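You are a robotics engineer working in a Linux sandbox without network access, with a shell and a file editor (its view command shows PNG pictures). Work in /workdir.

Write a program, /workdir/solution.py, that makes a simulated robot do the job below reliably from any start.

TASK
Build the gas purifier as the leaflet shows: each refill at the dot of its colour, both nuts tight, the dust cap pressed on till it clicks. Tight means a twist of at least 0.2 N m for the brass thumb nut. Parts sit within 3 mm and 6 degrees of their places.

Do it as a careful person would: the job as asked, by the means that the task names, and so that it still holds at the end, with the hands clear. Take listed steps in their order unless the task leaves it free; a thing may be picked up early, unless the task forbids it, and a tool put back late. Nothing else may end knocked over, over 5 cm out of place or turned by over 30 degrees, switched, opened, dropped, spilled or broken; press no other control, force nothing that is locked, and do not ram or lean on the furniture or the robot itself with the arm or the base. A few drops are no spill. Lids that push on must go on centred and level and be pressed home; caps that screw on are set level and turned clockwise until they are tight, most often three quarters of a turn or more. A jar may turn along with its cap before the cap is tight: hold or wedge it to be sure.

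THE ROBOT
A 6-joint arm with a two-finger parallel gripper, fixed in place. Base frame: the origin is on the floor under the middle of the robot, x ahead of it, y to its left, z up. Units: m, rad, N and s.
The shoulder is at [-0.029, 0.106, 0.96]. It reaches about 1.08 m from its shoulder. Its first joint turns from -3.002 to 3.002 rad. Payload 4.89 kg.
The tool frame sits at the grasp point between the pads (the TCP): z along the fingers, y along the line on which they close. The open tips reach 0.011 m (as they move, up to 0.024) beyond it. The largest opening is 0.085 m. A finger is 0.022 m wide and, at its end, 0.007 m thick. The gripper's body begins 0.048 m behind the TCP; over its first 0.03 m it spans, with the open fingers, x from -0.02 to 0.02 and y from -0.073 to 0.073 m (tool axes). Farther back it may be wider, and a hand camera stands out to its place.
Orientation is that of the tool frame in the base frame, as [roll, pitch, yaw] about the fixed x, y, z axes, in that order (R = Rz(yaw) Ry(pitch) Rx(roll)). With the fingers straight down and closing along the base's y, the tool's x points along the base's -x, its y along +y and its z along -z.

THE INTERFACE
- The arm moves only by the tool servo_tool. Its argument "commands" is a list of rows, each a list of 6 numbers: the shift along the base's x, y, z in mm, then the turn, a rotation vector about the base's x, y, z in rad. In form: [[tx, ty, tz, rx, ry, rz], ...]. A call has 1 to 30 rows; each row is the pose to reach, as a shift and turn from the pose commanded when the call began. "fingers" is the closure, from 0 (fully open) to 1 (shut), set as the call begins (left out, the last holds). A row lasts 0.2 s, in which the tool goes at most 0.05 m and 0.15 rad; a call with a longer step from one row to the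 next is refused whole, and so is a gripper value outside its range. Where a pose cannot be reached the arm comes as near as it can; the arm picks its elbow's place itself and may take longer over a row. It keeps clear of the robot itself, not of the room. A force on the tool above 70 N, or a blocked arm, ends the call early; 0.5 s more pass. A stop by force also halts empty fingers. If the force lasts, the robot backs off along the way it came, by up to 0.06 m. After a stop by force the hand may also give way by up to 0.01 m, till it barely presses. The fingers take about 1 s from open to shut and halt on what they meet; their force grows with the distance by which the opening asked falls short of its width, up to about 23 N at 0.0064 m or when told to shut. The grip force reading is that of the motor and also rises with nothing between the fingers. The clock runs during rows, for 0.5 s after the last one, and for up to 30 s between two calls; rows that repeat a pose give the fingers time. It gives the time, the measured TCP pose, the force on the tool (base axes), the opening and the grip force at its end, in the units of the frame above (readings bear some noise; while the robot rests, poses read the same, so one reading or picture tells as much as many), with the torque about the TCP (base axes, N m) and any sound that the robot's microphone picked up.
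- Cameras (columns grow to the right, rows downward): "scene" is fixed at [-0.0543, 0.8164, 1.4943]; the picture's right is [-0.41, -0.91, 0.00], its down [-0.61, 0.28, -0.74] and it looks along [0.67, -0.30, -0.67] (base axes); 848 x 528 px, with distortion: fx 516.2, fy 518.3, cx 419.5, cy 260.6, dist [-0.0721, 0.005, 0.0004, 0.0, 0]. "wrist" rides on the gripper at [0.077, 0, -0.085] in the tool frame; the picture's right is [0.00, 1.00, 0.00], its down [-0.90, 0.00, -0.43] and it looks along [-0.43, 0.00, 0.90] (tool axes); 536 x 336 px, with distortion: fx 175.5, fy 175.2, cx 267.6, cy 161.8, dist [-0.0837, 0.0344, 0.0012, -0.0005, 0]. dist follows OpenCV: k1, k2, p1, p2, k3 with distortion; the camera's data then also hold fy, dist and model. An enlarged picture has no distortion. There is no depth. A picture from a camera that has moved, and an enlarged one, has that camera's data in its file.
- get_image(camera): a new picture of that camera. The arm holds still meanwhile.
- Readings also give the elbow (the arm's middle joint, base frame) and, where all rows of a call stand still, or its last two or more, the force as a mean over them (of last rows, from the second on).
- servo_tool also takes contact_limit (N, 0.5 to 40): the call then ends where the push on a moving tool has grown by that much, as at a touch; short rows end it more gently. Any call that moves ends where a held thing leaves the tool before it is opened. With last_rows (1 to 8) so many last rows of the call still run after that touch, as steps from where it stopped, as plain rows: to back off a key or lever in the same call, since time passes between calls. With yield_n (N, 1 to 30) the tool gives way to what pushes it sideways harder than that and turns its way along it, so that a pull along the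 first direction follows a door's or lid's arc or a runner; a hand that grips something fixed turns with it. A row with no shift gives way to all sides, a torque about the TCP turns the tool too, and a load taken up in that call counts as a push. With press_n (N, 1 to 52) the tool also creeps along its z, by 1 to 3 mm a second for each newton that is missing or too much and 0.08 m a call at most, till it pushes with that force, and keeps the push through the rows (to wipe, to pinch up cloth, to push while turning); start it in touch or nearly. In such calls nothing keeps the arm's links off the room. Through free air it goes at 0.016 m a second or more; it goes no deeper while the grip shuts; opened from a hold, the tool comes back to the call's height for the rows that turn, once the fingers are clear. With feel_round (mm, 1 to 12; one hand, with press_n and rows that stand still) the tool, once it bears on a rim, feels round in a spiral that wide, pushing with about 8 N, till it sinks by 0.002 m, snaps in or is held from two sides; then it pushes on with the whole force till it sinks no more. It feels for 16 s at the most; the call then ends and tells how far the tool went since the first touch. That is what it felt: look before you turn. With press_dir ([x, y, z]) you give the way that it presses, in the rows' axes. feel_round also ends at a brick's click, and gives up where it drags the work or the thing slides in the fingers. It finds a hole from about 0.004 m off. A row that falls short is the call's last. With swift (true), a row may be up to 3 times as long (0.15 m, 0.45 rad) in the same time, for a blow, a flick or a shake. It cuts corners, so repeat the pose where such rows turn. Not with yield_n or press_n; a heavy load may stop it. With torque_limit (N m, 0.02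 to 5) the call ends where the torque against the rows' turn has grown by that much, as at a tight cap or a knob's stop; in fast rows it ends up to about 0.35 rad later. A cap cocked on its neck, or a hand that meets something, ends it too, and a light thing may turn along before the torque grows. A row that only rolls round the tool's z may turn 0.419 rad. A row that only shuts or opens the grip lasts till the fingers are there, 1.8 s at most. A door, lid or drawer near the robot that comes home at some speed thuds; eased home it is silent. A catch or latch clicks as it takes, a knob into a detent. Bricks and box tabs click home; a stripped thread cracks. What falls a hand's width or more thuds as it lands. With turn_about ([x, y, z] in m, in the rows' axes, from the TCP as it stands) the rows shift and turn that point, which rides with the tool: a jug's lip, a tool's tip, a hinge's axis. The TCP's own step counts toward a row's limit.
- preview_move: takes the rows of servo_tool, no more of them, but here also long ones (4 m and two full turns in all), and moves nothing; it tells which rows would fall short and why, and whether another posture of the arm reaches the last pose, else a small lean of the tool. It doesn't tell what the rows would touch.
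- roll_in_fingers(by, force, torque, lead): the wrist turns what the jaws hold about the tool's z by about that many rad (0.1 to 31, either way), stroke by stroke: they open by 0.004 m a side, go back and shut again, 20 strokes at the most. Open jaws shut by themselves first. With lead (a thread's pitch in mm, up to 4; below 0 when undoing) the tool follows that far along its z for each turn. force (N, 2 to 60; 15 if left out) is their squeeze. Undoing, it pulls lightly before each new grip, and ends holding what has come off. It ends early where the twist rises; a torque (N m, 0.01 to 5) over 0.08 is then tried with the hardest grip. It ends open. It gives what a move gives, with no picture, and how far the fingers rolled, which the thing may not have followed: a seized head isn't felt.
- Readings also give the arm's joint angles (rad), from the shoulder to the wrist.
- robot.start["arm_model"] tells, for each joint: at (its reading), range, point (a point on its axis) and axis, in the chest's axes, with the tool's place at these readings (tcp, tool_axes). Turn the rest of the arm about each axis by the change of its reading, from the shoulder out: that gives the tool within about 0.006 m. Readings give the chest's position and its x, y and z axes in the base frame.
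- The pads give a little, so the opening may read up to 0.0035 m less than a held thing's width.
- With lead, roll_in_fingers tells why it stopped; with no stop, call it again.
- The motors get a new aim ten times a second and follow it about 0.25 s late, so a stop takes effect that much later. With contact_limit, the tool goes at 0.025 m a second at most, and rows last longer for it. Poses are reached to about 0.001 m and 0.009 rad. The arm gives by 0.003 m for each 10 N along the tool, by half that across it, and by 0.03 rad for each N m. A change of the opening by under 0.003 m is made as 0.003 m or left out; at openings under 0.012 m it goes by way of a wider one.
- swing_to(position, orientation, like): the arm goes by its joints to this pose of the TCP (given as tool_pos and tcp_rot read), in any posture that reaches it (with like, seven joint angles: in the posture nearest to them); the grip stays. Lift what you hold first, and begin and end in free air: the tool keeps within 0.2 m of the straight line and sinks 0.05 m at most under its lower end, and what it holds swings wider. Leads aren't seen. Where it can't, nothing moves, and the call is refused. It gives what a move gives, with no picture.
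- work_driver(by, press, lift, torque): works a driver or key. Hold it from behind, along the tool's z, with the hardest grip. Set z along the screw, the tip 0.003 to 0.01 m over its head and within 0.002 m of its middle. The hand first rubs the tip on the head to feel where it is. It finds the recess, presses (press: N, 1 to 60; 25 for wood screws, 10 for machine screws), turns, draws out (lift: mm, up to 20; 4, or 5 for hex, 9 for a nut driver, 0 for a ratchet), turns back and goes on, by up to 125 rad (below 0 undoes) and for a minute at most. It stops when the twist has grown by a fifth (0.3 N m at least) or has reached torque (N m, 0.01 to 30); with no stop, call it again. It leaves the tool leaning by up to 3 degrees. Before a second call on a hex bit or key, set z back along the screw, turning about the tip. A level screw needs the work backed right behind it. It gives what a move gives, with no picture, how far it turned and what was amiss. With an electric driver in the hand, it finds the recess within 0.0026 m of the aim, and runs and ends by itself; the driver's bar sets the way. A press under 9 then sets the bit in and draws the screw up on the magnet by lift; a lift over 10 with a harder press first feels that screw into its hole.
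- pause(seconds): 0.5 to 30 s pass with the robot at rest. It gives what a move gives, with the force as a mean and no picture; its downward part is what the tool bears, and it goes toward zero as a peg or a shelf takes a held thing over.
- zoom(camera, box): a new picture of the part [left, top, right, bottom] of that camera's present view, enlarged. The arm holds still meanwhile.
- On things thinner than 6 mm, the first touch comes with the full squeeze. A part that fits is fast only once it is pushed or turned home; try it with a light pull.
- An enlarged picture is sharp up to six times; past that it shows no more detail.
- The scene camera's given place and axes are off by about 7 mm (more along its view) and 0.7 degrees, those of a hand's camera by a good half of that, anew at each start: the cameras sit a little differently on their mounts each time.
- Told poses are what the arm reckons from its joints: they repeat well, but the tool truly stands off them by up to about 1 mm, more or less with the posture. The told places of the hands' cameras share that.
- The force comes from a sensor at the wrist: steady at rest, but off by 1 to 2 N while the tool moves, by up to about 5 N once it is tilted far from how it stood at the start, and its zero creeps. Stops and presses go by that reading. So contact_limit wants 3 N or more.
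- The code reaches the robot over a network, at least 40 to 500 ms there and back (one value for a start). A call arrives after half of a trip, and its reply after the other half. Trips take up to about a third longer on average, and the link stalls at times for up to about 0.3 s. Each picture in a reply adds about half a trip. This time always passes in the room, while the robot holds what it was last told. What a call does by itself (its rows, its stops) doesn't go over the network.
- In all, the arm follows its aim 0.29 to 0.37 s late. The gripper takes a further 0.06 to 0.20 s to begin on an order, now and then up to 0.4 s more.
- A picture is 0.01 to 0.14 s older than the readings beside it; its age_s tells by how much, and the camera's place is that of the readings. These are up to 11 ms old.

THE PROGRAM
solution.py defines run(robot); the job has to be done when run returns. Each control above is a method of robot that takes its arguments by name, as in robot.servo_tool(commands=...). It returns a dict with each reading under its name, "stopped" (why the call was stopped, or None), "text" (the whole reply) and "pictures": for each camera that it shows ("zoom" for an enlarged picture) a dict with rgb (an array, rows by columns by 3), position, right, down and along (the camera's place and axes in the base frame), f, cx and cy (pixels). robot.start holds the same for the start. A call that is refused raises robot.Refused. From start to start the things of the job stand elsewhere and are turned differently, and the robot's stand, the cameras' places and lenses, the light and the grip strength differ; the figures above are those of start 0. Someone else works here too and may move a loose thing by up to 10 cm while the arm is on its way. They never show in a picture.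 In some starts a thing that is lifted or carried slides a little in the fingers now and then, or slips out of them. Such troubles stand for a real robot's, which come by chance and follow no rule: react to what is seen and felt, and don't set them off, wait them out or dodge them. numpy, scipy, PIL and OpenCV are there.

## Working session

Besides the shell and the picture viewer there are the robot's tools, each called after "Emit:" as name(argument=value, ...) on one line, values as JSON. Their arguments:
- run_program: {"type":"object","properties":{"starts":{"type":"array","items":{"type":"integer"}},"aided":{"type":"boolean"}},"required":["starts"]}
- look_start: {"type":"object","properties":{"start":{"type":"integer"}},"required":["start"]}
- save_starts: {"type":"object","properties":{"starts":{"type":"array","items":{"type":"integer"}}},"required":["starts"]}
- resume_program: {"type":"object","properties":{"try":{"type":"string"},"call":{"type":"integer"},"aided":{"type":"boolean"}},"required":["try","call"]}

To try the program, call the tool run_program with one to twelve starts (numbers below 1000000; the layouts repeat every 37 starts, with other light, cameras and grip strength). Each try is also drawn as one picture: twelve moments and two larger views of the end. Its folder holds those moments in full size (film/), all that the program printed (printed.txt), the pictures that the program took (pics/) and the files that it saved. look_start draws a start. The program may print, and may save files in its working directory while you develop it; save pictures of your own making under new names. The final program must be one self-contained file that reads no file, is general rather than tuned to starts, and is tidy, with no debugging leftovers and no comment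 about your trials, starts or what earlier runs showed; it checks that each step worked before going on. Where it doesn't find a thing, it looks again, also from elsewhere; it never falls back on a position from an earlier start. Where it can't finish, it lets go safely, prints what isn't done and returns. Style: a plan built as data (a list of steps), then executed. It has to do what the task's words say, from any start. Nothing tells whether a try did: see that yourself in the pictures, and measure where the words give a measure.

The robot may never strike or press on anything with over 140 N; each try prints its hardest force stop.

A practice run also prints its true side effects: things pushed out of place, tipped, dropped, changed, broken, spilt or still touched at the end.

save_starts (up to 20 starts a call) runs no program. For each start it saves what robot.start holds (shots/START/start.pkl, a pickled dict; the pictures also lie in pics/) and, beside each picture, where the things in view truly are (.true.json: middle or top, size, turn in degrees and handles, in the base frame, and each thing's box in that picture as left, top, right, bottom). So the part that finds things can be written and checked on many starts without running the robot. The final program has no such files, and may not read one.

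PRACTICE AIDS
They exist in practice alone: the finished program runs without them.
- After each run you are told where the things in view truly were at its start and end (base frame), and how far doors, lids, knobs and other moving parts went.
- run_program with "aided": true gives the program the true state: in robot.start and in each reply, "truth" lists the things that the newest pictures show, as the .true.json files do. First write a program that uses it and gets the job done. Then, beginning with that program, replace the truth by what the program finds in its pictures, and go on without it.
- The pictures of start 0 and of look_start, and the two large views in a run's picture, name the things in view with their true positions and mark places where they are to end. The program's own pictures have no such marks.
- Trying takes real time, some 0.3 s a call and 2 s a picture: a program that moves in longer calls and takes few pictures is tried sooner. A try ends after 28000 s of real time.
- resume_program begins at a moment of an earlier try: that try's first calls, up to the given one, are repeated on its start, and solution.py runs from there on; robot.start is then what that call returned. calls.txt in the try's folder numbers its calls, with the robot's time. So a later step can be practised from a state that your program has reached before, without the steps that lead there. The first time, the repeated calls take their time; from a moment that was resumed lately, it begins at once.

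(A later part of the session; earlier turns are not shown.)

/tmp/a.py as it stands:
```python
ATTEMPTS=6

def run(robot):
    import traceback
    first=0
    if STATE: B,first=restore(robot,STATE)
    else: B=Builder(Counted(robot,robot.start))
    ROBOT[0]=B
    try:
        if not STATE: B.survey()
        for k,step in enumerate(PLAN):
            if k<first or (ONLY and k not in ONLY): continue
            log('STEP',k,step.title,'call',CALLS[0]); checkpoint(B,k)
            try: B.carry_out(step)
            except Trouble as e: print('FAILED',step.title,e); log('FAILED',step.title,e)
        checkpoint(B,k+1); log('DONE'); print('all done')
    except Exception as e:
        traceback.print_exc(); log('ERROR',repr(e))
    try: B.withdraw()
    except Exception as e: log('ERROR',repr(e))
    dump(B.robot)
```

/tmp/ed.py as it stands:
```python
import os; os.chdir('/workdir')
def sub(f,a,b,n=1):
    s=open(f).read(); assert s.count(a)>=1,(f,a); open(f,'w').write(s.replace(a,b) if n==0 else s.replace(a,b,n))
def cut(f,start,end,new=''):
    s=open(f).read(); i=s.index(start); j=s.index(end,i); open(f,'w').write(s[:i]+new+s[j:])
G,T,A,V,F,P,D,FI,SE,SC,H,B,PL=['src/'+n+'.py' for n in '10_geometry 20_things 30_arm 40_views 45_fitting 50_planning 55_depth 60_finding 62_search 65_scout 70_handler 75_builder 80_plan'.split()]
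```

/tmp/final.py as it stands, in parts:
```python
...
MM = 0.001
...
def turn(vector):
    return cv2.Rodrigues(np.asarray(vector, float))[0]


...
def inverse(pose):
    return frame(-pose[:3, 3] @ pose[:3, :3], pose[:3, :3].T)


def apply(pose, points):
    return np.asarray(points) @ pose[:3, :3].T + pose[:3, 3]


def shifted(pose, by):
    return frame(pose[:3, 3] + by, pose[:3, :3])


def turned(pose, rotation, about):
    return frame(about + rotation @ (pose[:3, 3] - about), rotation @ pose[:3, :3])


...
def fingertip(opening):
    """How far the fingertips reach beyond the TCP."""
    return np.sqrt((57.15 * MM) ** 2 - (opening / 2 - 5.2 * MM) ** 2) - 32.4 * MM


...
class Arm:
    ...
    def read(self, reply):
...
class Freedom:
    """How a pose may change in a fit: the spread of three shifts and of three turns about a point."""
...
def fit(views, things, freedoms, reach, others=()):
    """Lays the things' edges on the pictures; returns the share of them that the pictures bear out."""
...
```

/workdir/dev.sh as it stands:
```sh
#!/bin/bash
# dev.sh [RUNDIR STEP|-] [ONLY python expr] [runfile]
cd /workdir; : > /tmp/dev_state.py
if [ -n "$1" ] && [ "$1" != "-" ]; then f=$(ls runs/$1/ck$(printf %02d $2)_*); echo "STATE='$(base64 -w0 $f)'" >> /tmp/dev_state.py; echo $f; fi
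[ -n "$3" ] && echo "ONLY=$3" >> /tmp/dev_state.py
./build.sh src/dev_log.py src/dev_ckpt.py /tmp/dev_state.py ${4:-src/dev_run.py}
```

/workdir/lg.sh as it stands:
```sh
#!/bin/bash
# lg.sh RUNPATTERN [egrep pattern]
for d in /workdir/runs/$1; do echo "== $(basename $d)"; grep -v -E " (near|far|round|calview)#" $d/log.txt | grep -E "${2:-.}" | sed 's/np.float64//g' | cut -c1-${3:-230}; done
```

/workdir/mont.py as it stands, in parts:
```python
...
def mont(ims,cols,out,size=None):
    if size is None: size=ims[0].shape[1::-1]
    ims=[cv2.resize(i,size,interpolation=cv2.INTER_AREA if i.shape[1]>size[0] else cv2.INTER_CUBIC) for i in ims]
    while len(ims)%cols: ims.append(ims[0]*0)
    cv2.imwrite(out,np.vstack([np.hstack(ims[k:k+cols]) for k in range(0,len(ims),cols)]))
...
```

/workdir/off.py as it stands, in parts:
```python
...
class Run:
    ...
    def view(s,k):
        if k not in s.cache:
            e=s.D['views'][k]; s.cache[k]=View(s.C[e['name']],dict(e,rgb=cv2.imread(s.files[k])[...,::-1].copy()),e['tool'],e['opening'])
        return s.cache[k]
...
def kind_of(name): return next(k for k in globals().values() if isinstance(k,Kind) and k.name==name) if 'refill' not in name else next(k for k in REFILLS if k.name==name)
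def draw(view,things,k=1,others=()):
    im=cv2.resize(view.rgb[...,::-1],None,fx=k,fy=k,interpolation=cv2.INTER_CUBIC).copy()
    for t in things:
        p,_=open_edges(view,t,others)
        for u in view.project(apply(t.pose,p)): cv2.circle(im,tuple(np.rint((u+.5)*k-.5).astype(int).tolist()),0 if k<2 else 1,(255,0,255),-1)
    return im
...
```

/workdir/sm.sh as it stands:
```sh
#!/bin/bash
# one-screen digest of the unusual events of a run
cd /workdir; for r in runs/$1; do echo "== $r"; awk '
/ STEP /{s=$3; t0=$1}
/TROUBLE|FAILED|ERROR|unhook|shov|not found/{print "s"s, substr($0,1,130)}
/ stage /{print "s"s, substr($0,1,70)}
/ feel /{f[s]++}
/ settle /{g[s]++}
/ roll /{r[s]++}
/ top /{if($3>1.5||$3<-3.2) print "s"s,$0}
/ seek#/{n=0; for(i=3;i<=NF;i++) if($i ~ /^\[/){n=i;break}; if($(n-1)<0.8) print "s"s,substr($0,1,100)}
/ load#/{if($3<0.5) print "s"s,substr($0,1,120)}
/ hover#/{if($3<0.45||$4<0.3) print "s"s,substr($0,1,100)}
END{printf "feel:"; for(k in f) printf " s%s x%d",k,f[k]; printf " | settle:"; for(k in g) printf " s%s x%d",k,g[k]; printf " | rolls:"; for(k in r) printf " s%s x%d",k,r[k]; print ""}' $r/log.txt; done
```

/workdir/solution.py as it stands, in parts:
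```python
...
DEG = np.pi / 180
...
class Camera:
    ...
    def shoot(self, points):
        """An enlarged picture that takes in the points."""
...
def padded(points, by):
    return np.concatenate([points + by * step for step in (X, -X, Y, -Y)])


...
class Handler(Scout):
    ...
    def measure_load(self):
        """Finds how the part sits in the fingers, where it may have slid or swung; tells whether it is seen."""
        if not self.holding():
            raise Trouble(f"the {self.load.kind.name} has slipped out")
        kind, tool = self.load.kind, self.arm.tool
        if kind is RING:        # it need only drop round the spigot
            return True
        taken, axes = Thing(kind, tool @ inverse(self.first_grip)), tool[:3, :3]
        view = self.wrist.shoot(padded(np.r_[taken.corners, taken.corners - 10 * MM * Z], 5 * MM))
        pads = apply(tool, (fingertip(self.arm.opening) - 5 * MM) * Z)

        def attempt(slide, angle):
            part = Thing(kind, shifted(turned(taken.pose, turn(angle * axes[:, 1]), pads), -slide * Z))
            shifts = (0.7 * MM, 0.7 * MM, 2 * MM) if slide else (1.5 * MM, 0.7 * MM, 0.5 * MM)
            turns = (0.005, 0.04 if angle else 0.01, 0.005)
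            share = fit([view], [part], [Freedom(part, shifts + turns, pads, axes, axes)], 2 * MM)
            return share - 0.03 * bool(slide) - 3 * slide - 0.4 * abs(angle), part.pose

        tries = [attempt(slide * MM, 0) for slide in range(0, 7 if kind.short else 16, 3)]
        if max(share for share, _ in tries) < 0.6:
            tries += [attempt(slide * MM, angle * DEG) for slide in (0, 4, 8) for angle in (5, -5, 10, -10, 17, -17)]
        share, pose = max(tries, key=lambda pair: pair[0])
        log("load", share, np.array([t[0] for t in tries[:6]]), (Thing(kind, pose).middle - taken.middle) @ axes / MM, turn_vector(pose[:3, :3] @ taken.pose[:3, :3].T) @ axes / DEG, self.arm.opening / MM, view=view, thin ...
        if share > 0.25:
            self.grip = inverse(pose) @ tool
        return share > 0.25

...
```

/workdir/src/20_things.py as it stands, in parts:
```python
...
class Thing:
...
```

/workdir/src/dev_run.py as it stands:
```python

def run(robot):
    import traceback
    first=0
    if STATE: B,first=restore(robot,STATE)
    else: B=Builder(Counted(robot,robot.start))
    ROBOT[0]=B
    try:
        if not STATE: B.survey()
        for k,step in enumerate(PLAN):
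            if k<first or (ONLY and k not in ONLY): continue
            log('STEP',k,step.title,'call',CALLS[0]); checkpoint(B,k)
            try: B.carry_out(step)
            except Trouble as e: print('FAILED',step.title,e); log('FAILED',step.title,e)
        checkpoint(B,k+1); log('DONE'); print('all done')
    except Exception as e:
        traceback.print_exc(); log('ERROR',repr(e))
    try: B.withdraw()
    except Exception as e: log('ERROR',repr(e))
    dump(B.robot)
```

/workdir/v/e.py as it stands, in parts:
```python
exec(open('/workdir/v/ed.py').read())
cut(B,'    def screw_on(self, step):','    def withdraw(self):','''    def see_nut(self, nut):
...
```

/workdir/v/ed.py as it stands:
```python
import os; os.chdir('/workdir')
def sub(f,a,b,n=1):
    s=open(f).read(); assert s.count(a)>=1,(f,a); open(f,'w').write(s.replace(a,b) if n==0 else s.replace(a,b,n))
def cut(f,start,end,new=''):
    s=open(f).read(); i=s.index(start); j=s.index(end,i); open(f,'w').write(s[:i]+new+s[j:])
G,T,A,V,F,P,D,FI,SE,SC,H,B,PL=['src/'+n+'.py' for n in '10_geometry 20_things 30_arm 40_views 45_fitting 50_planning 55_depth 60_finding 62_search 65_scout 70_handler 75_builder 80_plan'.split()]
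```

View /workdir/v/a.png

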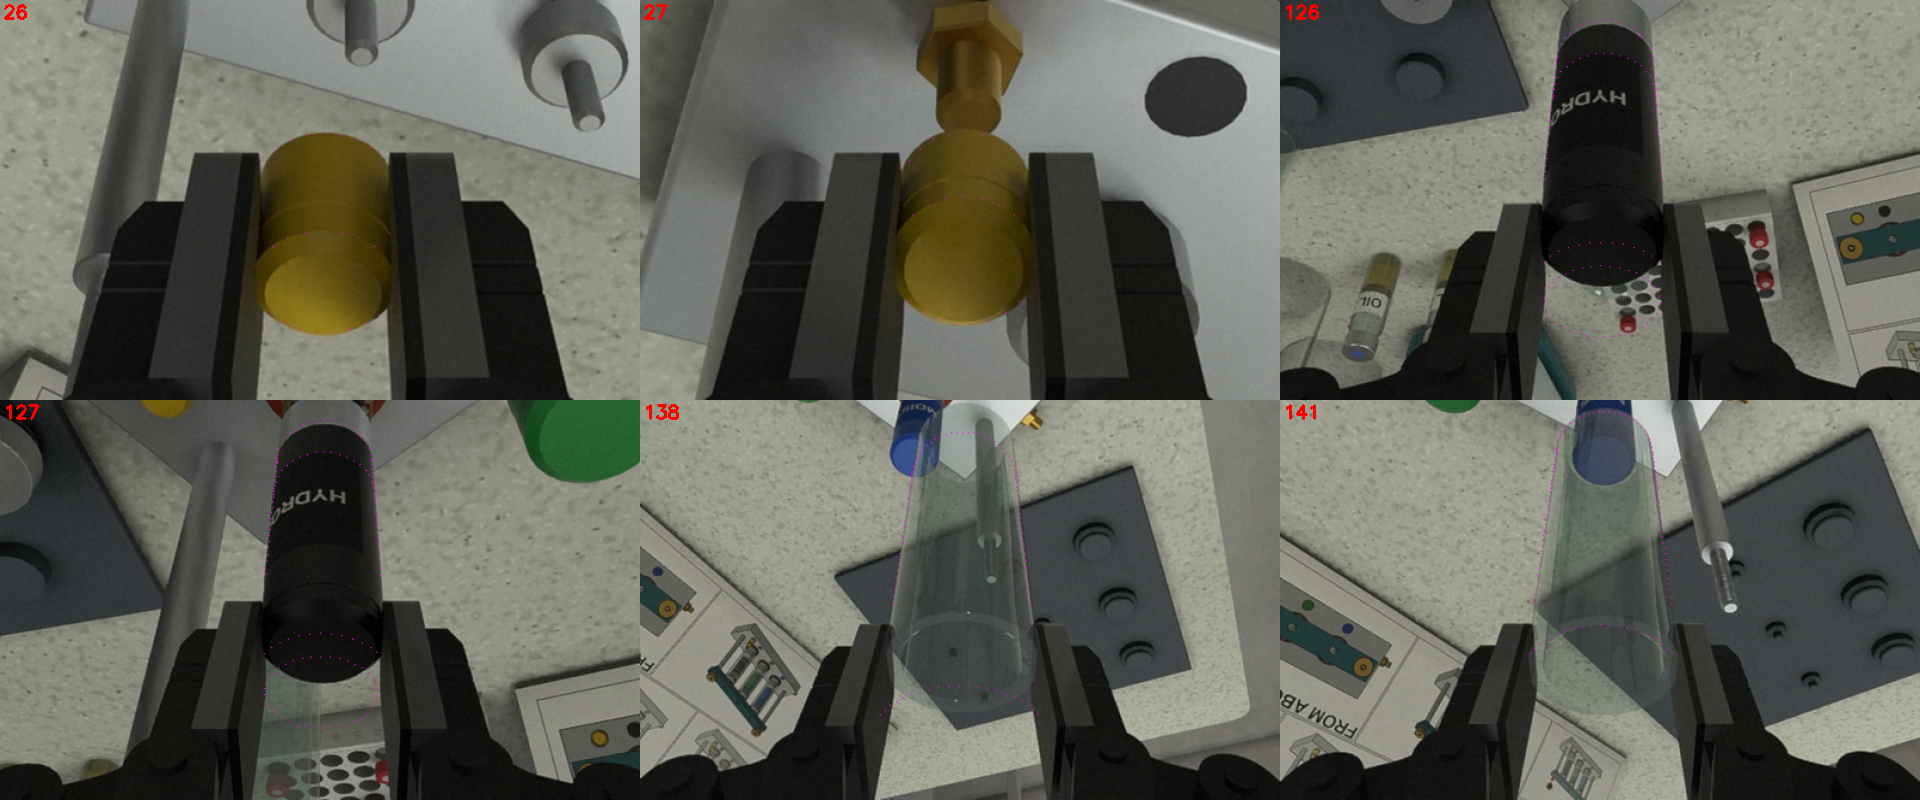

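```bash
cd /workdir; cat > v/t.py <<'E'
exec(open('/workdir/off.py').read())
import re
ims=[]
R=Run(glob.glob('/workdir/runs/052_start21*')[0])
for e in R.log:
    if e['tag']=='load' and e['view'] in (126,127,129,138,139,141,148,149):
        v=R.view(e['view']); n,p=e['things'][0]; kind=kind_of(n)
        if e['view'] in (126,138,148): 
            print([k for k in e])
            d=np.array(e['values'][2])*MM if 'values' in e else None
            first=inverse(shifted(p,-v.tool[:3,:3]@d))@v.tool
        tool=v.tool; taken=Thing(kind,tool@inverse(first)); axes=tool[:3,:3]
        pads=apply(tool,(fingertip(kind.hold.width*MM)-5*MM)*Z)
        def attempt(slide, angle):
            part = Thing(kind, shifted(turned(taken.pose, turn(angle * axes[:, 1]), pads), -slide * Z))
            shifts = (0.7 * MM, 0.7 * MM, 2 * MM) if slide else (1.5 * MM, 0.7 * MM, 0.5 * MM)
            turns = (0.005, 0.04 if angle else 0.01, 0.005)
            share = fit([v], [part], [Freedom(part, shifts + turns, pads, axes, axes)], 2 * MM)
            return share - 0.03 * bool(slide) - 3 * slide - 0.4 * abs(angle), part.pose
        T=[attempt(s*MM,0) for s in range(0,28,3)]
        print(e['view'],np.round([t[0] for t in T],2))
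        best=max(T,key=lambda t:t[0])
        im=draw(v,[Thing(kind,best[1])],1); im=cv2.resize(im,(480,300),interpolation=cv2.INTER_AREA); ims.append(im)
mont(ims,4,'/workdir/v/a.png')
E
cat src/dev_log.py; timeout 300 python3 v/t.py
```

```text
import pickle, time
LOG=[]; TRUTH={}; SHOW=True; ROBOT=[None]; VIEWS=[]
_shoot=Camera.crop
def _logged(self,*a):
    v=_shoot(self,*a); v.index=len(VIEWS)
    VIEWS.append(dict(name=self.name,tool=v.tool,opening=self.arm.opening,position=v.told[:3,3],right=v.told[:3,0],down=v.told[:3,1],along=v.told[:3,2],f=v.f,cx=v.centre[0],cy=v.centre[1]))
    return v
Camera.crop=_logged
LOGF=[None]
def log(tag,*a,view=None,things=(),only=True):
    if not only: return
    def f(x):
        if isinstance(x,np.ndarray): return '['+' '.join('%.2f'%y for y in x.ravel())+']'
        return '%.2f'%x if isinstance(x,(float,np.floating)) else str(x).replace('\n',' | ')
    if LOGF[0] is None: LOGF[0]=open('log.txt','w')
    t=ROBOT[0].arm.reply['t'] if ROBOT[0] else 0
    LOGF[0].write('%6.1f %s%s %s\n'%(t,tag,'' if view is None else '#%d'%view.index,' '.join(map(f,a)))); LOGF[0].flush()
    if view is not None: LOG.append(dict(tag=tag,view=view.index,cam=view.camera.pose,things=[(t.kind.name,t.pose) for t in things],all=[(t.kind.name,t.pose) for t in ROBOT[0].bench.things] if ROBOT[0] and ROBOT[0].bench else []))
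def dump(robot):
    pickle.dump(dict(log=LOG,views=VIEWS,truth=TRUTH,start=robot.start,white=ROBOT[0].wrist.white),open('log.pkl','wb'))
['tag', 'view', 'cam', 'things', 'all']Traceback (most recent call last):
  File "/workdir/v/t.py", line 11, in <module>
    first=inverse(shifted(p,-v.tool[:3,:3]@d))@v.tool
                            ~~~~~~~~~~~~~~^~
ValueError: matmul: Input operand 1 does not have enough dimensions (has 0, gufunc core with signature (n?,k),(k,m?)->(n?,m?) requires 1)
```

```bash
cd /workdir; python3 - <<'E'
s=open('v/t.py').read()
s=s.replace("d=np.array(e['values'][2])*MM if 'values' in e else None","d=np.array({126:[2.52,.06,9.27],138:[-.3,-.21,.07],148:[.02,-.38,2.49]}[e['view']])*MM")
open('v/t.py','w').write(s)
E
timeout 300 python3 v/t.py
```

```text
['tag', 'view', 'cam', 'things', 'all']
126 [0.52 0.42 0.57 0.63 0.54 0.41 0.81 0.8  0.65 0.39]
127 [0.48 0.45 0.51 0.55 0.55 0.36 0.73 0.71 0.56 0.34]
129 [0.37 0.44 0.48 0.28 0.34 0.4  0.42 0.37 0.27 0.39]
['tag', 'view', 'cam', 'things', 'all']
138 [0.55 0.53 0.55 0.5  0.5  0.54 0.59 0.57 0.64 0.59]
139 [0.57 0.51 0.55 0.51 0.52 0.55 0.73 0.72 0.54 0.5 ]
141 [0.55 0.54 0.55 0.58 0.52 0.6  0.76 0.63 0.53 0.52]
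['tag', 'view', 'cam', 'things', 'all']
148 [0.7  0.71 0.58 0.53 0.46 0.48 0.41 0.41 0.42 0.43]
149 [0.68 0.56 0.55 0.43 0.51 0.49 0.47 0.41 0.43 0.42]
```

View /workdir/v/a.png

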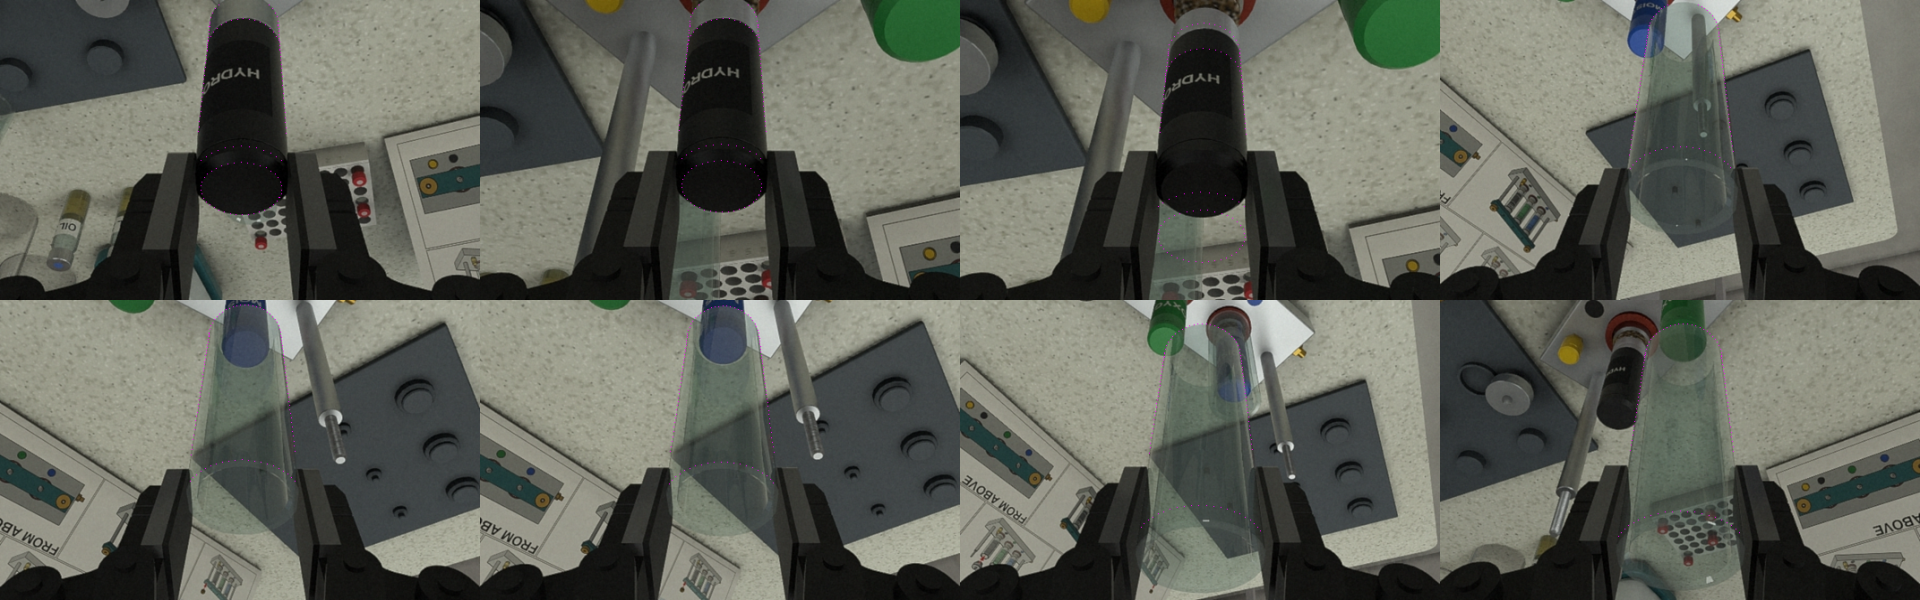

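```bash
cd /workdir; python3 - <<'E'
exec(open('/workdir/v/ed.py').read())
sub(H,"""        view = self.wrist.shoot(padded(np.r_[taken.corners, taken.corners - 10 * MM * Z], 5 * MM))
""","""        most = kind.hold.top - kind.hold.pinch + kind.hold.bite - 1      # mm that it can slide and not fall
        view = self.wrist.shoot(padded(np.r_[taken.corners, taken.corners - most * MM * Z], 5 * MM))
""")
sub(H,"for slide in range(0, 7 if kind.short else 16, 3)]","for slide in np.arange(0, most, 3)]")
sub(H,"""            tries += [attempt(slide * MM, angle * DEG) for slide in (0, 4, 8) for angle in (5, -5, 10, -10, 17, -17)]""",
"""            tries += [attempt(slide * MM, angle * DEG)
                      for slide in np.arange(0, most, 4) for angle in (5, -5, 10, -10, 17, -17)]""")
sub(H,"np.array([t[0] for t in tries[:6]])","np.array([t[0] for t in tries[:9]])")
E
echo "ATTEMPTS=6" > /tmp/a.py; cat src/dev_run.py >> /tmp/a.py; ./dev.sh - - "" /tmp/a.py; python3 -c "import ast;ast.parse(open('solution.py').read())"
```

```text
(no output)
```

Emit:
run_program(starts=[23,25,27,29], aided=true)

```text
start 23: the program ran to its end; ended at 1694 s after 697 calls; force stops 0; side effects: none; picture: runs/053_start23/film.png
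truly, at the start (base frame, m): purifier base middle [0.578, 0.427, 0.838], turned -55.0 degrees; red seal ring middle [0.265, 0.637, 0.768], turned -47.0 degrees; bronze frit middle [0.316, 0.685, 0.768], turned -47.0 degrees; blue moisture refill middle [0.499, 0.664, 0.794], turned 44.0 degrees; clear sleeve middle [0.723, 0.432, 0.801], turned 55.0 degrees; sleeve head middle [0.768, 0.294, 0.772], turned 127.0 degrees; red seal ring middle [0.316, 0.582, 0.768], turned -47.0 degrees; bronze frit middle [0.367, 0.63, 0.768], turned -47.0 degrees; green oxygen refill middle [0.407, 0.751, 0.794], turned 170.0 degrees; clear sleeve middle [0.974, 0.26, 0.801], turned -177.0 degrees; sleeve head middle [0.788, 0.237, 0.772], turned -45.0 degrees; red seal ring middle [0.367, 0.527, 0.768], turned -47.0 degrees; bronze frit middle [0.418, 0.575, 0.768], turned -47.0 degrees; black hydrocarbon refill middle [0.433, 0.691, 0.794], turned -47.0 degrees; clear sleeve middle [0.958, 0.32, 0.768], turned -37.0 degrees; sleeve head middle [0.841, 0.184, 0.772], turned -45.0 degrees
truly, at the end (base frame, m): purifier base middle [0.578, 0.427, 0.838], turned -55.0 degrees; red seal ring middle [0.619, 0.373, 0.779], turned -80.0 degrees; bronze frit middle [0.62, 0.373, 0.795], turned -23.0 degrees; blue moisture refill middle [0.55, 0.471, 0.836], turned 40.0 degrees; clear sleeve middle [0.55, 0.472, 0.833], turned 21.0 degrees; sleeve head middle [0.585, 0.422, 0.889], turned -138.0 degrees; red seal ring middle [0.585, 0.423, 0.779], turned -135.0 degrees; bronze frit middle [0.585, 0.422, 0.795], turned -62.0 degrees; green oxygen refill middle [0.585, 0.422, 0.836], turned 146.0 degrees; clear sleeve middle [0.585, 0.423, 0.833], turned -122.0 degrees; sleeve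 head middle [0.55, 0.471, 0.889], turned 90.0 degrees; red seal ring middle [0.55, 0.471, 0.779], turned -53.0 degrees; bronze frit middle [0.55, 0.471, 0.795], turned -112.0 degrees; black hydrocarbon refill middle [0.619, 0.374, 0.836], turned -121.0 degrees; clear sleeve middle [0.619, 0.374, 0.833], turned -176.0 degrees; sleeve head middle [0.619, 0.373, 0.889], turned -20.0 degrees
all done

start 25: the program ran to its end; ended at 2386 s after 985 calls; force stops 0; side effects: none; picture: runs/053_start25/film.png
truly, at the start (base frame, m): purifier base middle [0.539, 0.53, 0.838], turned 58.0 degrees; red seal ring middle [0.255, 0.7, 0.768], turned -45.0 degrees; bronze frit middle [0.304, 0.75, 0.768], turned -45.0 degrees; blue moisture refill middle [0.511, 0.796, 0.771], turned 92.0 degrees; clear sleeve middle [1.001, 0.269, 0.801], turned 43.0 degrees; sleeve head middle [0.735, 0.361, 0.772], turned -45.0 degrees; red seal ring middle [0.308, 0.647, 0.768], turned -45.0 degrees; bronze frit middle [0.357, 0.697, 0.768], turned -45.0 degrees; green oxygen refill middle [0.355, 0.839, 0.794], turned -98.0 degrees; clear sleeve middle [0.852, 0.471, 0.801], turned 57.0 degrees; sleeve head middle [0.788, 0.308, 0.772], turned -45.0 degrees; red seal ring middle [0.361, 0.594, 0.768], turned -45.0 degrees; bronze frit middle [0.41, 0.643, 0.768], turned -45.0 degrees; black hydrocarbon refill middle [0.419, 0.81, 0.794], turned -36.0 degrees; clear sleeve middle [0.776, 0.45, 0.809], turned -89.0 degrees; sleeve head middle [0.853, 0.293, 0.772], turned 30.0 degrees
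truly, at the end (base frame, m): purifier base middle [0.539, 0.53, 0.838], turned 58.0 degrees; red seal ring middle [0.571, 0.589, 0.779], turned -114.0 degrees; bronze frit middle [0.571, 0.589, 0.795], turned 80.0 degrees; blue moisture refill middle [0.508, 0.487, 0.836], turned 97.0 degrees; clear sleeve middle [0.572, 0.589, 0.833], turned 152.0 degrees; sleeve head middle [0.508, 0.487, 0.889], turned -27.0 degrees; red seal ring middle [0.54, 0.538, 0.779], turned -30.0 degrees; bronze frit middle [0.54, 0.538, 0.795], turned -43.0 degrees; green oxygen refill middle [0.54, 0.538, 0.836], turned -80.0 degrees; clear sleeve middle [0.54, 0.538, 0.833], turned 130.0 degrees; sleeve head middle [0.54, 0.538, 0.889], turned 143.0 degrees; red seal ring middle [0.508, 0.487, 0.779], turned 76.0 degrees; bronze frit middle [0.508, 0.487, 0.795], turned 2.0 degrees; black hydrocarbon refill middle [0.572, 0.588, 0.836], turned 52.0 degrees; clear sleeve middle [0.508, 0.487, 0.833], turned -11.0 degrees; sleeve head middle [0.572, 0.589, 0.889], turned 149.0 degrees
frit at the green dot: stopped in row 5: the held thing left the tool; the commanded pose is now the measured one
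blue refill at its dot: there is no room to grip the blue refill
blue refill at its dot: there is no room to grip the blue refill
black refill at its dot: there is no room to grip the black refill
black refill at its dot: there is no room to grip the black refill
sleeve head at the green dot: stopped in row 19: the held thing left the tool; the commanded pose is now the measured one
all done

start 27: the program ran to its end; ended at 1544 s after 698 calls; force stops 0; side effects: none; picture: runs/053_start27/film.png
truly, at the start (base frame, m): purifier base middle [0.649, 0.503, 0.838], turned -49.0 degrees; red seal ring middle [0.325, 0.7, 0.768], turned -45.0 degrees; bronze frit middle [0.375, 0.75, 0.768], turned -45.0 degrees; blue moisture refill middle [0.592, 0.702, 0.794], turned 88.0 degrees; clear sleeve middle [1.05, 0.214, 0.767], turned 48.0 degrees; sleeve head middle [0.806, 0.361, 0.772], turned -45.0 degrees; red seal ring middle [0.378, 0.647, 0.768], turned -45.0 degrees; bronze frit middle [0.428, 0.697, 0.768], turned -45.0 degrees; green oxygen refill middle [0.437, 0.837, 0.794], turned 157.0 degrees; clear sleeve middle [0.702, 0.605, 0.801], turned -31.0 degrees; sleeve head middle [0.859, 0.308, 0.772], turned -45.0 degrees; red seal ring middle [0.431, 0.594, 0.768], turned -45.0 degrees; bronze frit middle [0.481, 0.643, 0.768], turned -45.0 degrees; black hydrocarbon refill middle [0.465, 0.78, 0.794], turned -56.0 degrees; clear sleeve middle [1.061, 0.335, 0.801], turned 158.0 degrees; sleeve head middle [0.912, 0.255, 0.772], turned -45.0 degrees
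truly, at the end (base frame, m): purifier base middle [0.649, 0.502, 0.838], turned -49.0 degrees; red seal ring middle [0.697, 0.454, 0.779], turned -71.0 degrees; blue moisture refill middle [0.617, 0.543, 0.836], turned 139.0 degrees; clear sleeve middle [0.696, 0.454, 0.833], turned -49.0 degrees; sleeve head middle [0.617, 0.543, 0.889], turned -44.0 degrees; red seal ring middle [0.656, 0.499, 0.779], turned -127.0 degrees; bronze frit middle [0.656, 0.499, 0.795], turned -54.0 degrees; green oxygen refill middle [0.656, 0.499, 0.836], turned 128.0 degrees; clear sleeve middle [0.617, 0.544, 0.833], turned 20.0 degrees; sleeve head middle [0.657, 0.498, 0.889], turned 66.0 degrees; red seal ring middle [0.617, 0.544, 0.779], turned -32.0 degrees; black hydrocarbon refill middle [0.696, 0.453, 0.836], turned -115.0 degrees; clear sleeve middle [0.657, 0.498, 0.833], turned 132.0 degrees; sleeve head middle [0.696, 0.454, 0.889], turned -64.0 degrees; teal clamp bar middle [0.657, 0.499, 0.903], turned -49.0 degrees; brass thumb nut middle [0.585, 0.58, 0.917], turned -43.0 degrees
all done

start 29: the program ran to its end; ended at 1832 s after 703 calls; force stops 0; side effects: none; picture: runs/053_start29/film.png
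truly, at the start (base frame, m): purifier base middle [0.584, 0.469, 0.838], turned -134.0 degrees; red seal ring middle [0.171, 0.611, 0.768], turned -44.0 degrees; bronze frit middle [0.219, 0.662, 0.768], turned -44.0 degrees; blue moisture refill middle [0.41, 0.651, 0.794], turned -20.0 degrees; clear sleeve middle [0.855, 0.26, 0.809], turned 176.0 degrees; sleeve head middle [0.665, 0.29, 0.772], turned -45.0 degrees; red seal ring middle [0.225, 0.559, 0.768], turned -44.0 degrees; bronze frit middle [0.273, 0.61, 0.768], turned -44.0 degrees; green oxygen refill middle [0.368, 0.761, 0.786], turned -86.0 degrees; clear sleeve middle [0.689, 0.359, 0.809], turned -37.0 degrees; sleeve head middle [0.718, 0.237, 0.772], turned -45.0 degrees; red seal ring middle [0.279, 0.508, 0.768], turned -44.0 degrees; bronze frit middle [0.327, 0.558, 0.768], turned -44.0 degrees; black hydrocarbon refill middle [0.413, 0.727, 0.762], turned 135.0 degrees; clear sleeve middle [0.649, 0.421, 0.801], turned 36.0 degrees; sleeve head middle [0.771, 0.184, 0.772], turned -45.0 degrees
truly, at the end (base frame, m): purifier base middle [0.584, 0.469, 0.838], turned -134.0 degrees; red seal ring middle [0.538, 0.418, 0.779], turned -179.0 degrees; bronze frit middle [0.539, 0.419, 0.795], turned -105.0 degrees; blue moisture refill middle [0.622, 0.505, 0.836], turned -54.0 degrees; clear sleeve middle [0.539, 0.419, 0.833], turned 172.0 degrees; sleeve head middle [0.622, 0.505, 0.889], turned -49.0 degrees; red seal ring middle [0.581, 0.461, 0.779], turned -130.0 degrees; bronze frit middle [0.58, 0.462, 0.795], turned -140.0 degrees; green oxygen refill middle [0.58, 0.462, 0.836], turned 180.0 degrees; clear sleeve middle [0.623, 0.505, 0.833], turned -51.0 degrees; sleeve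 head middle [0.58, 0.461, 0.889], turned -59.0 degrees; red seal ring middle [0.623, 0.504, 0.779], turned -40.0 degrees; bronze frit middle [0.622, 0.504, 0.795], turned 172.0 degrees; black hydrocarbon refill middle [0.539, 0.419, 0.836], turned -69.0 degrees; clear sleeve middle [0.581, 0.461, 0.833], turned 42.0 degrees; sleeve head middle [0.539, 0.419, 0.889], turned -39.0 degrees
all done
```

```bash
cd /workdir; ./sm.sh '053_*' | cut -c1-200; ./lg.sh '053_start25*' '' 190 | awk '/STEP 7/,/STEP 10/' | grep -v -E 'miss|lined|down ' | head -120
```

```text
== runs/053_start23
s11  855.4 stage (np.float64(0.00243494000764877), -45, [45, 45], np.float
s12  943.6 stage (np.float64(1.3933642018924106), -45, [45, 45], np.float6
feel: | settle: s1 x1 s2 x1 s3 x1 | rolls: s17 x3 s18 x3 s19 x1
== runs/053_start25
s5  585.7 TROUBLE stopped in row 5: the held thing left the tool; the commanded pose is now the measured one
s6  734.9 seek frit not found
s6  756.4 seek frit not found
s7  899.4 stage None
s7  899.4 TROUBLE there is no room to grip the blue refill
s7  929.1 stage None
s7  929.1 TROUBLE there is no room to grip the blue refill
s7 1022.3 stage (np.float64(2.0881033841130927), -90, [16, 0], np.float64
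s7 1068.7 stage (np.float64(0.220422316613554), -45, [45, 45], np.float64
s9 1212.8 stage None
s9 1212.8 TROUBLE there is no room to grip the black refill
s9 1244.9 stage None
s9 1244.9 TROUBLE there is no room to grip the black refill
s11 1448.9 stage (np.float64(0.002514631128383761), -45, [45, 45], np.floa
s12 1544.2 stage (np.float64(0.002160467269610799), -45, [45, 45], np.floa
s14 1701.5 TROUBLE stopped in row 19: the held thing left the tool; the commanded pose is now the measured one
feel: s5 x1 | settle: s1 x1 s2 x1 s3 x1 | rolls: s17 x3 s18 x3 s19 x1
== runs/053_start27
s11  744.1 stage (np.float64(0.0033825875470656725), -45, [45, 45], np.flo
s12  823.6 stage (np.float64(1.823280810228231), -45, [46, 45], np.float64
feel: | settle: s1 x1 s2 x1 s3 x1 | rolls: s17 x3 s18 x3 s19 x1
== runs/053_start29
s9  804.9 stage (np.float64(7.243717973838274), -90, [0, 0], np.float64(1
s9  857.9 stage (np.float64(0.9118882291121108), 55, [36, 55], np.float64
feel: s16 x1 s18 x1 | settle: s1 x1 s2 x1 s3 x1 | rolls: s17 x3 s18 x3 s19 x1
 886.6 STEP 7 blue refill at its dot call 411
 899.4 spot blue refill [((1.43), array([512., 797., 771.]), 74)]
 899.4 tumbled 1.14 [511.78 796.79 771.05]
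 899.4 seek#137 blue refill 1.14 [-0.71 0.89 0.14] -1.64 73.75
 899.4 stage None
 899.4 TROUBLE there is no room to grip the blue refill
 919.9 spot blue refill [((1.33), array([524., 810., 770.]), 90)]
 929.1 spot blue refill [((1.11), array([524., 808., 773.]), 90)]
 929.1 tumbled 1.01 [511.83 796.56 770.54]
 929.1 seek#143 blue refill 1.01 [-12.65 -13.16 0.68] -1.76 74.46
 929.1 stage None
 929.1 TROUBLE there is no room to grip the blue refill
 982.9 spot clamp bar [((1.69), array([613., 260., 760.]), 2)]
 982.9 spot thumb nut [((1.87), array([797., 208., 766.]), 0), ((1.82), array([665., 328., 765.]), 0)]
 982.9 spot blue refill [((1.35), array([512., 796., 771.]), 74)]
 982.9 spot green refill [((1.58), array([356., 840., 794.]), 0)]
 982.9 spot black refill [((1.07), array([419., 808., 783.]), 0)]
 982.9 spot sleeve head [((1.68), array([789., 307., 775.]), 0), ((1.68), array([736., 360., 774.]), 0), ((1.55), array([854., 292., 775.]), 0)]
 982.9 spot sleeve [((1.08), array([1002.,  268.,  805.]), 0), ((0.96), array([852., 470., 805.]), 0), ((0.9), array([776., 450., 810.]), 0)]
1022.3 spot blue refill [((1.46), array([512., 797., 771.]), 74)]
1022.3 tumbled 1.16 [511.54 796.81 771.10]
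1022.3 seek#160 blue refill 1.16 [-0.73 0.93 0.30] -1.61 73.72
1022.3 stage ((2.0881033841130927), -90, [16, 0], (5.551115123125783e-17), array([328., 521., 763.]), array([ 0.        ,  0.        , 14.84400849]))
1035.9 hover#162 0.69 0.66 [0.18 0.33 -0.13]
1043.0 grip 23.50 32.80 [0.80 0.30 1.00]
1050.2 load#163 0.63 [0.63 0.43 0.16 0.11 0.11 0.00 0.01 -0.02 -0.02] [-0.34 0.70 -0.34] [0.01 -0.11 0.00] 23.50
1055.3 set 27.65
1068.7 spot blue refill [((1.54), array([344., 490., 762.]), 90)]
1068.7 tumbled 1.11 [344.32 489.89 761.87]
1068.7 seek#165 blue refill 1.11 [-1.42 0.71 -0.85] -1.48 89.58
1068.7 stage ((0.220422316613554), -45, [45, 45], (1.0), array([342., 476., 751.]), array([-4.28248558,  0.        , 17.62649407]))
1082.0 hover#167 0.79 0.87 [0.50 -0.43 0.14]
1088.8 grip 23.50 32.70 [0.90 -0.30 -1.90]
1096.6 load#168 0.81 [0.81 0.29 0.28 0.20 0.50 0.46 0.11 0.06 0.12] [-0.22 0.28 0.16] [-0.02 -0.04 0.02] 23.50
1101.5 set 27.94
1113.4 spot blue refill [((1.65), array([343., 475., 787.]), 0)]
1113.4 tumbled 1.00 [342.55 475.45 786.70]
1113.4 seek#170 blue refill 1.00 [-0.06 -0.83 -0.32] -0.39 0.00
1113.4 carry 0.83 0 -150
1117.2 hover#172 0.67 0.93 [-0.38 0.41 0.07]
1123.5 grip 24.10 32.40 [0.30 -0.70 0.00]
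1128.2 base#173 1.00 [1.00 1.00 1.00] [1.32 -0.24 0.32] 0.93
1128.2 load#174 0.87 [0.87 0.83 0.34 0.34 0.48 0.46 0.30 0.27 0.26] [-0.21 0.53 0.36] [0.22 -0.04 0.00] 23.50
1137.7 load#175 0.86 [0.86 0.80 0.42 0.41 0.57 0.55 0.40 0.39 0.37] [-0.18 0.56 0.37] [0.24 0.04 0.00] 23.50
1137.7 base#176 1.00 [1.00 1.00 1.00] [-0.34 0.49 0.32] -0.10
1144.1 lower [-0.07 0.49 -0.80] [0.60 0.00 0.30] [0.02 0.13 0.01]
1151.6 top -1.53 [1.10 -0.20 0.50]
1153.0 STEP 8 green refill at its dot call 524
1160.9 spot green refill [((1.64), array([355., 839., 796.]), 0)]
1160.9 tumbled 1.00 [355.02 839.30 795.73]
1160.9 seek#178 green refill 1.00 [-0.92 -0.42 2.00] 8.64 0.00
1160.9 carry 4.44 -15 -100
1166.2 hover#180 0.68 0.90 [-0.44 -0.44 -0.42]
1172.7 grip 23.50 32.80 [0.70 -0.30 -0.40]
1178.3 base#181 1.00 [1.00 1.00 1.00] [-0.61 -0.69 0.68] -0.58
1178.3 load#182 0.77 [0.77 0.48 0.24 0.22 0.46 0.36 0.18 0.10 0.11] [-0.19 0.52 0.43] [0.29 -0.25 -0.07] 23.50
1187.5 load#183 0.87 [0.87 0.52 0.41 0.36 0.46 0.50 0.40 0.31 0.29] [-0.16 0.57 0.32] [0.20 -0.28 -0.05] 23.50
1187.5 base#184 1.00 [1.00 1.00 1.00] [-0.13 0.59 -0.50] 0.10
1195.4 lower [0.03 -0.14 -0.75] [0.40 -0.60 -0.90] [0.12 0.09 0.03]
1203.1 top -2.88 [0.10 -0.60 0.10]
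1204.5 STEP 9 black refill at its dot call 551
1212.8 spot black refill [((1.22), array([420., 810., 793.]), 0)]
1212.8 tumbled 1.00 [419.85 810.29 793.18]
1212.8 seek#186 black refill 1.00 [0.75 2.05 9.69] 6.09 0.00
1212.8 stage None
1212.8 TROUBLE there is no room to grip the black refill
1232.8 spot black refill [((1.13), array([420., 811., 794.]), 1)]
1244.9 spot black refill [((1.16), array([419., 810., 793.]), 0)]
1244.9 tumbled 1.00 [419.44 810.47 792.76]
1244.9 seek#192 black refill 1.00 [-0.81 -0.36 -1.23] 5.67 0.00
1244.9 stage None
1244.9 TROUBLE there is no room to grip the black refill
1297.0 spot clamp bar [((1.68), array([613., 260., 760.]), 1)]
1297.0 spot thumb nut [((1.88), array([797., 208., 766.]), 0), ((1.83), array([665., 328., 766.]), 0)]
1297.0 spot black refill [((1.09), array([419., 808., 793.]), 0)]
1297.0 spot sleeve head [((1.67), array([789., 307., 775.]), 0), ((1.64), array([736., 360., 774.]), 0), ((1.4), array([854., 293., 780.]), 23)]
1297.0 spot sleeve [((1.03), array([1002.,  268.,  805.]), 0), ((0.95), array([852., 470., 805.]), 0), ((0.89), array([776., 450., 810.]), 0)]
1334.7 spot black refill [((1.2), array([419., 810., 794.]), 0)]
1334.7 tumbled 1.00 [419.33 809.95 793.99]
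1334.7 seek#209 black refill 1.00 [0.62 1.73 1.03] 6.90 0.00
1334.7 carry 9.30 -15 -140
1342.3 hover#211 0.74 0.46 [1.31 0.62 0.11]
1348.6 grip 24.10 32.90 [1.30 -0.50 1.70]
1355.0 base#212 1.00 [1.00 1.00 1.00] [0.97 0.11 -0.11] -0.92
1355.0 load#213 0.77 [0.77 0.53 0.37 0.27 0.39 0.41 0.30 0.23 0.19] [-0.41 0.23 -0.24] [0.26 0.31 -0.07] 24.10
1364.3 load#214 0.83 [0.83 0.45 0.37 0.33 0.42 0.48 0.36 0.31 0.38] [-0.45 0.37 -0.28] [0.36 0.37 -0.10] 24.10
1364.3 base#215 1.00 [0.00 1.00 1.00] [-0.44 0.13 0.03] -0.18
1370.7 lower [-0.02 0.26 -1.48] [0.60 -0.10 -0.10] [0.04 0.11 0.07]
1378.3 top -2.68 [1.20 -0.20 0.20]
1379.7 STEP 10 sleeve at the blue dot call 628
```

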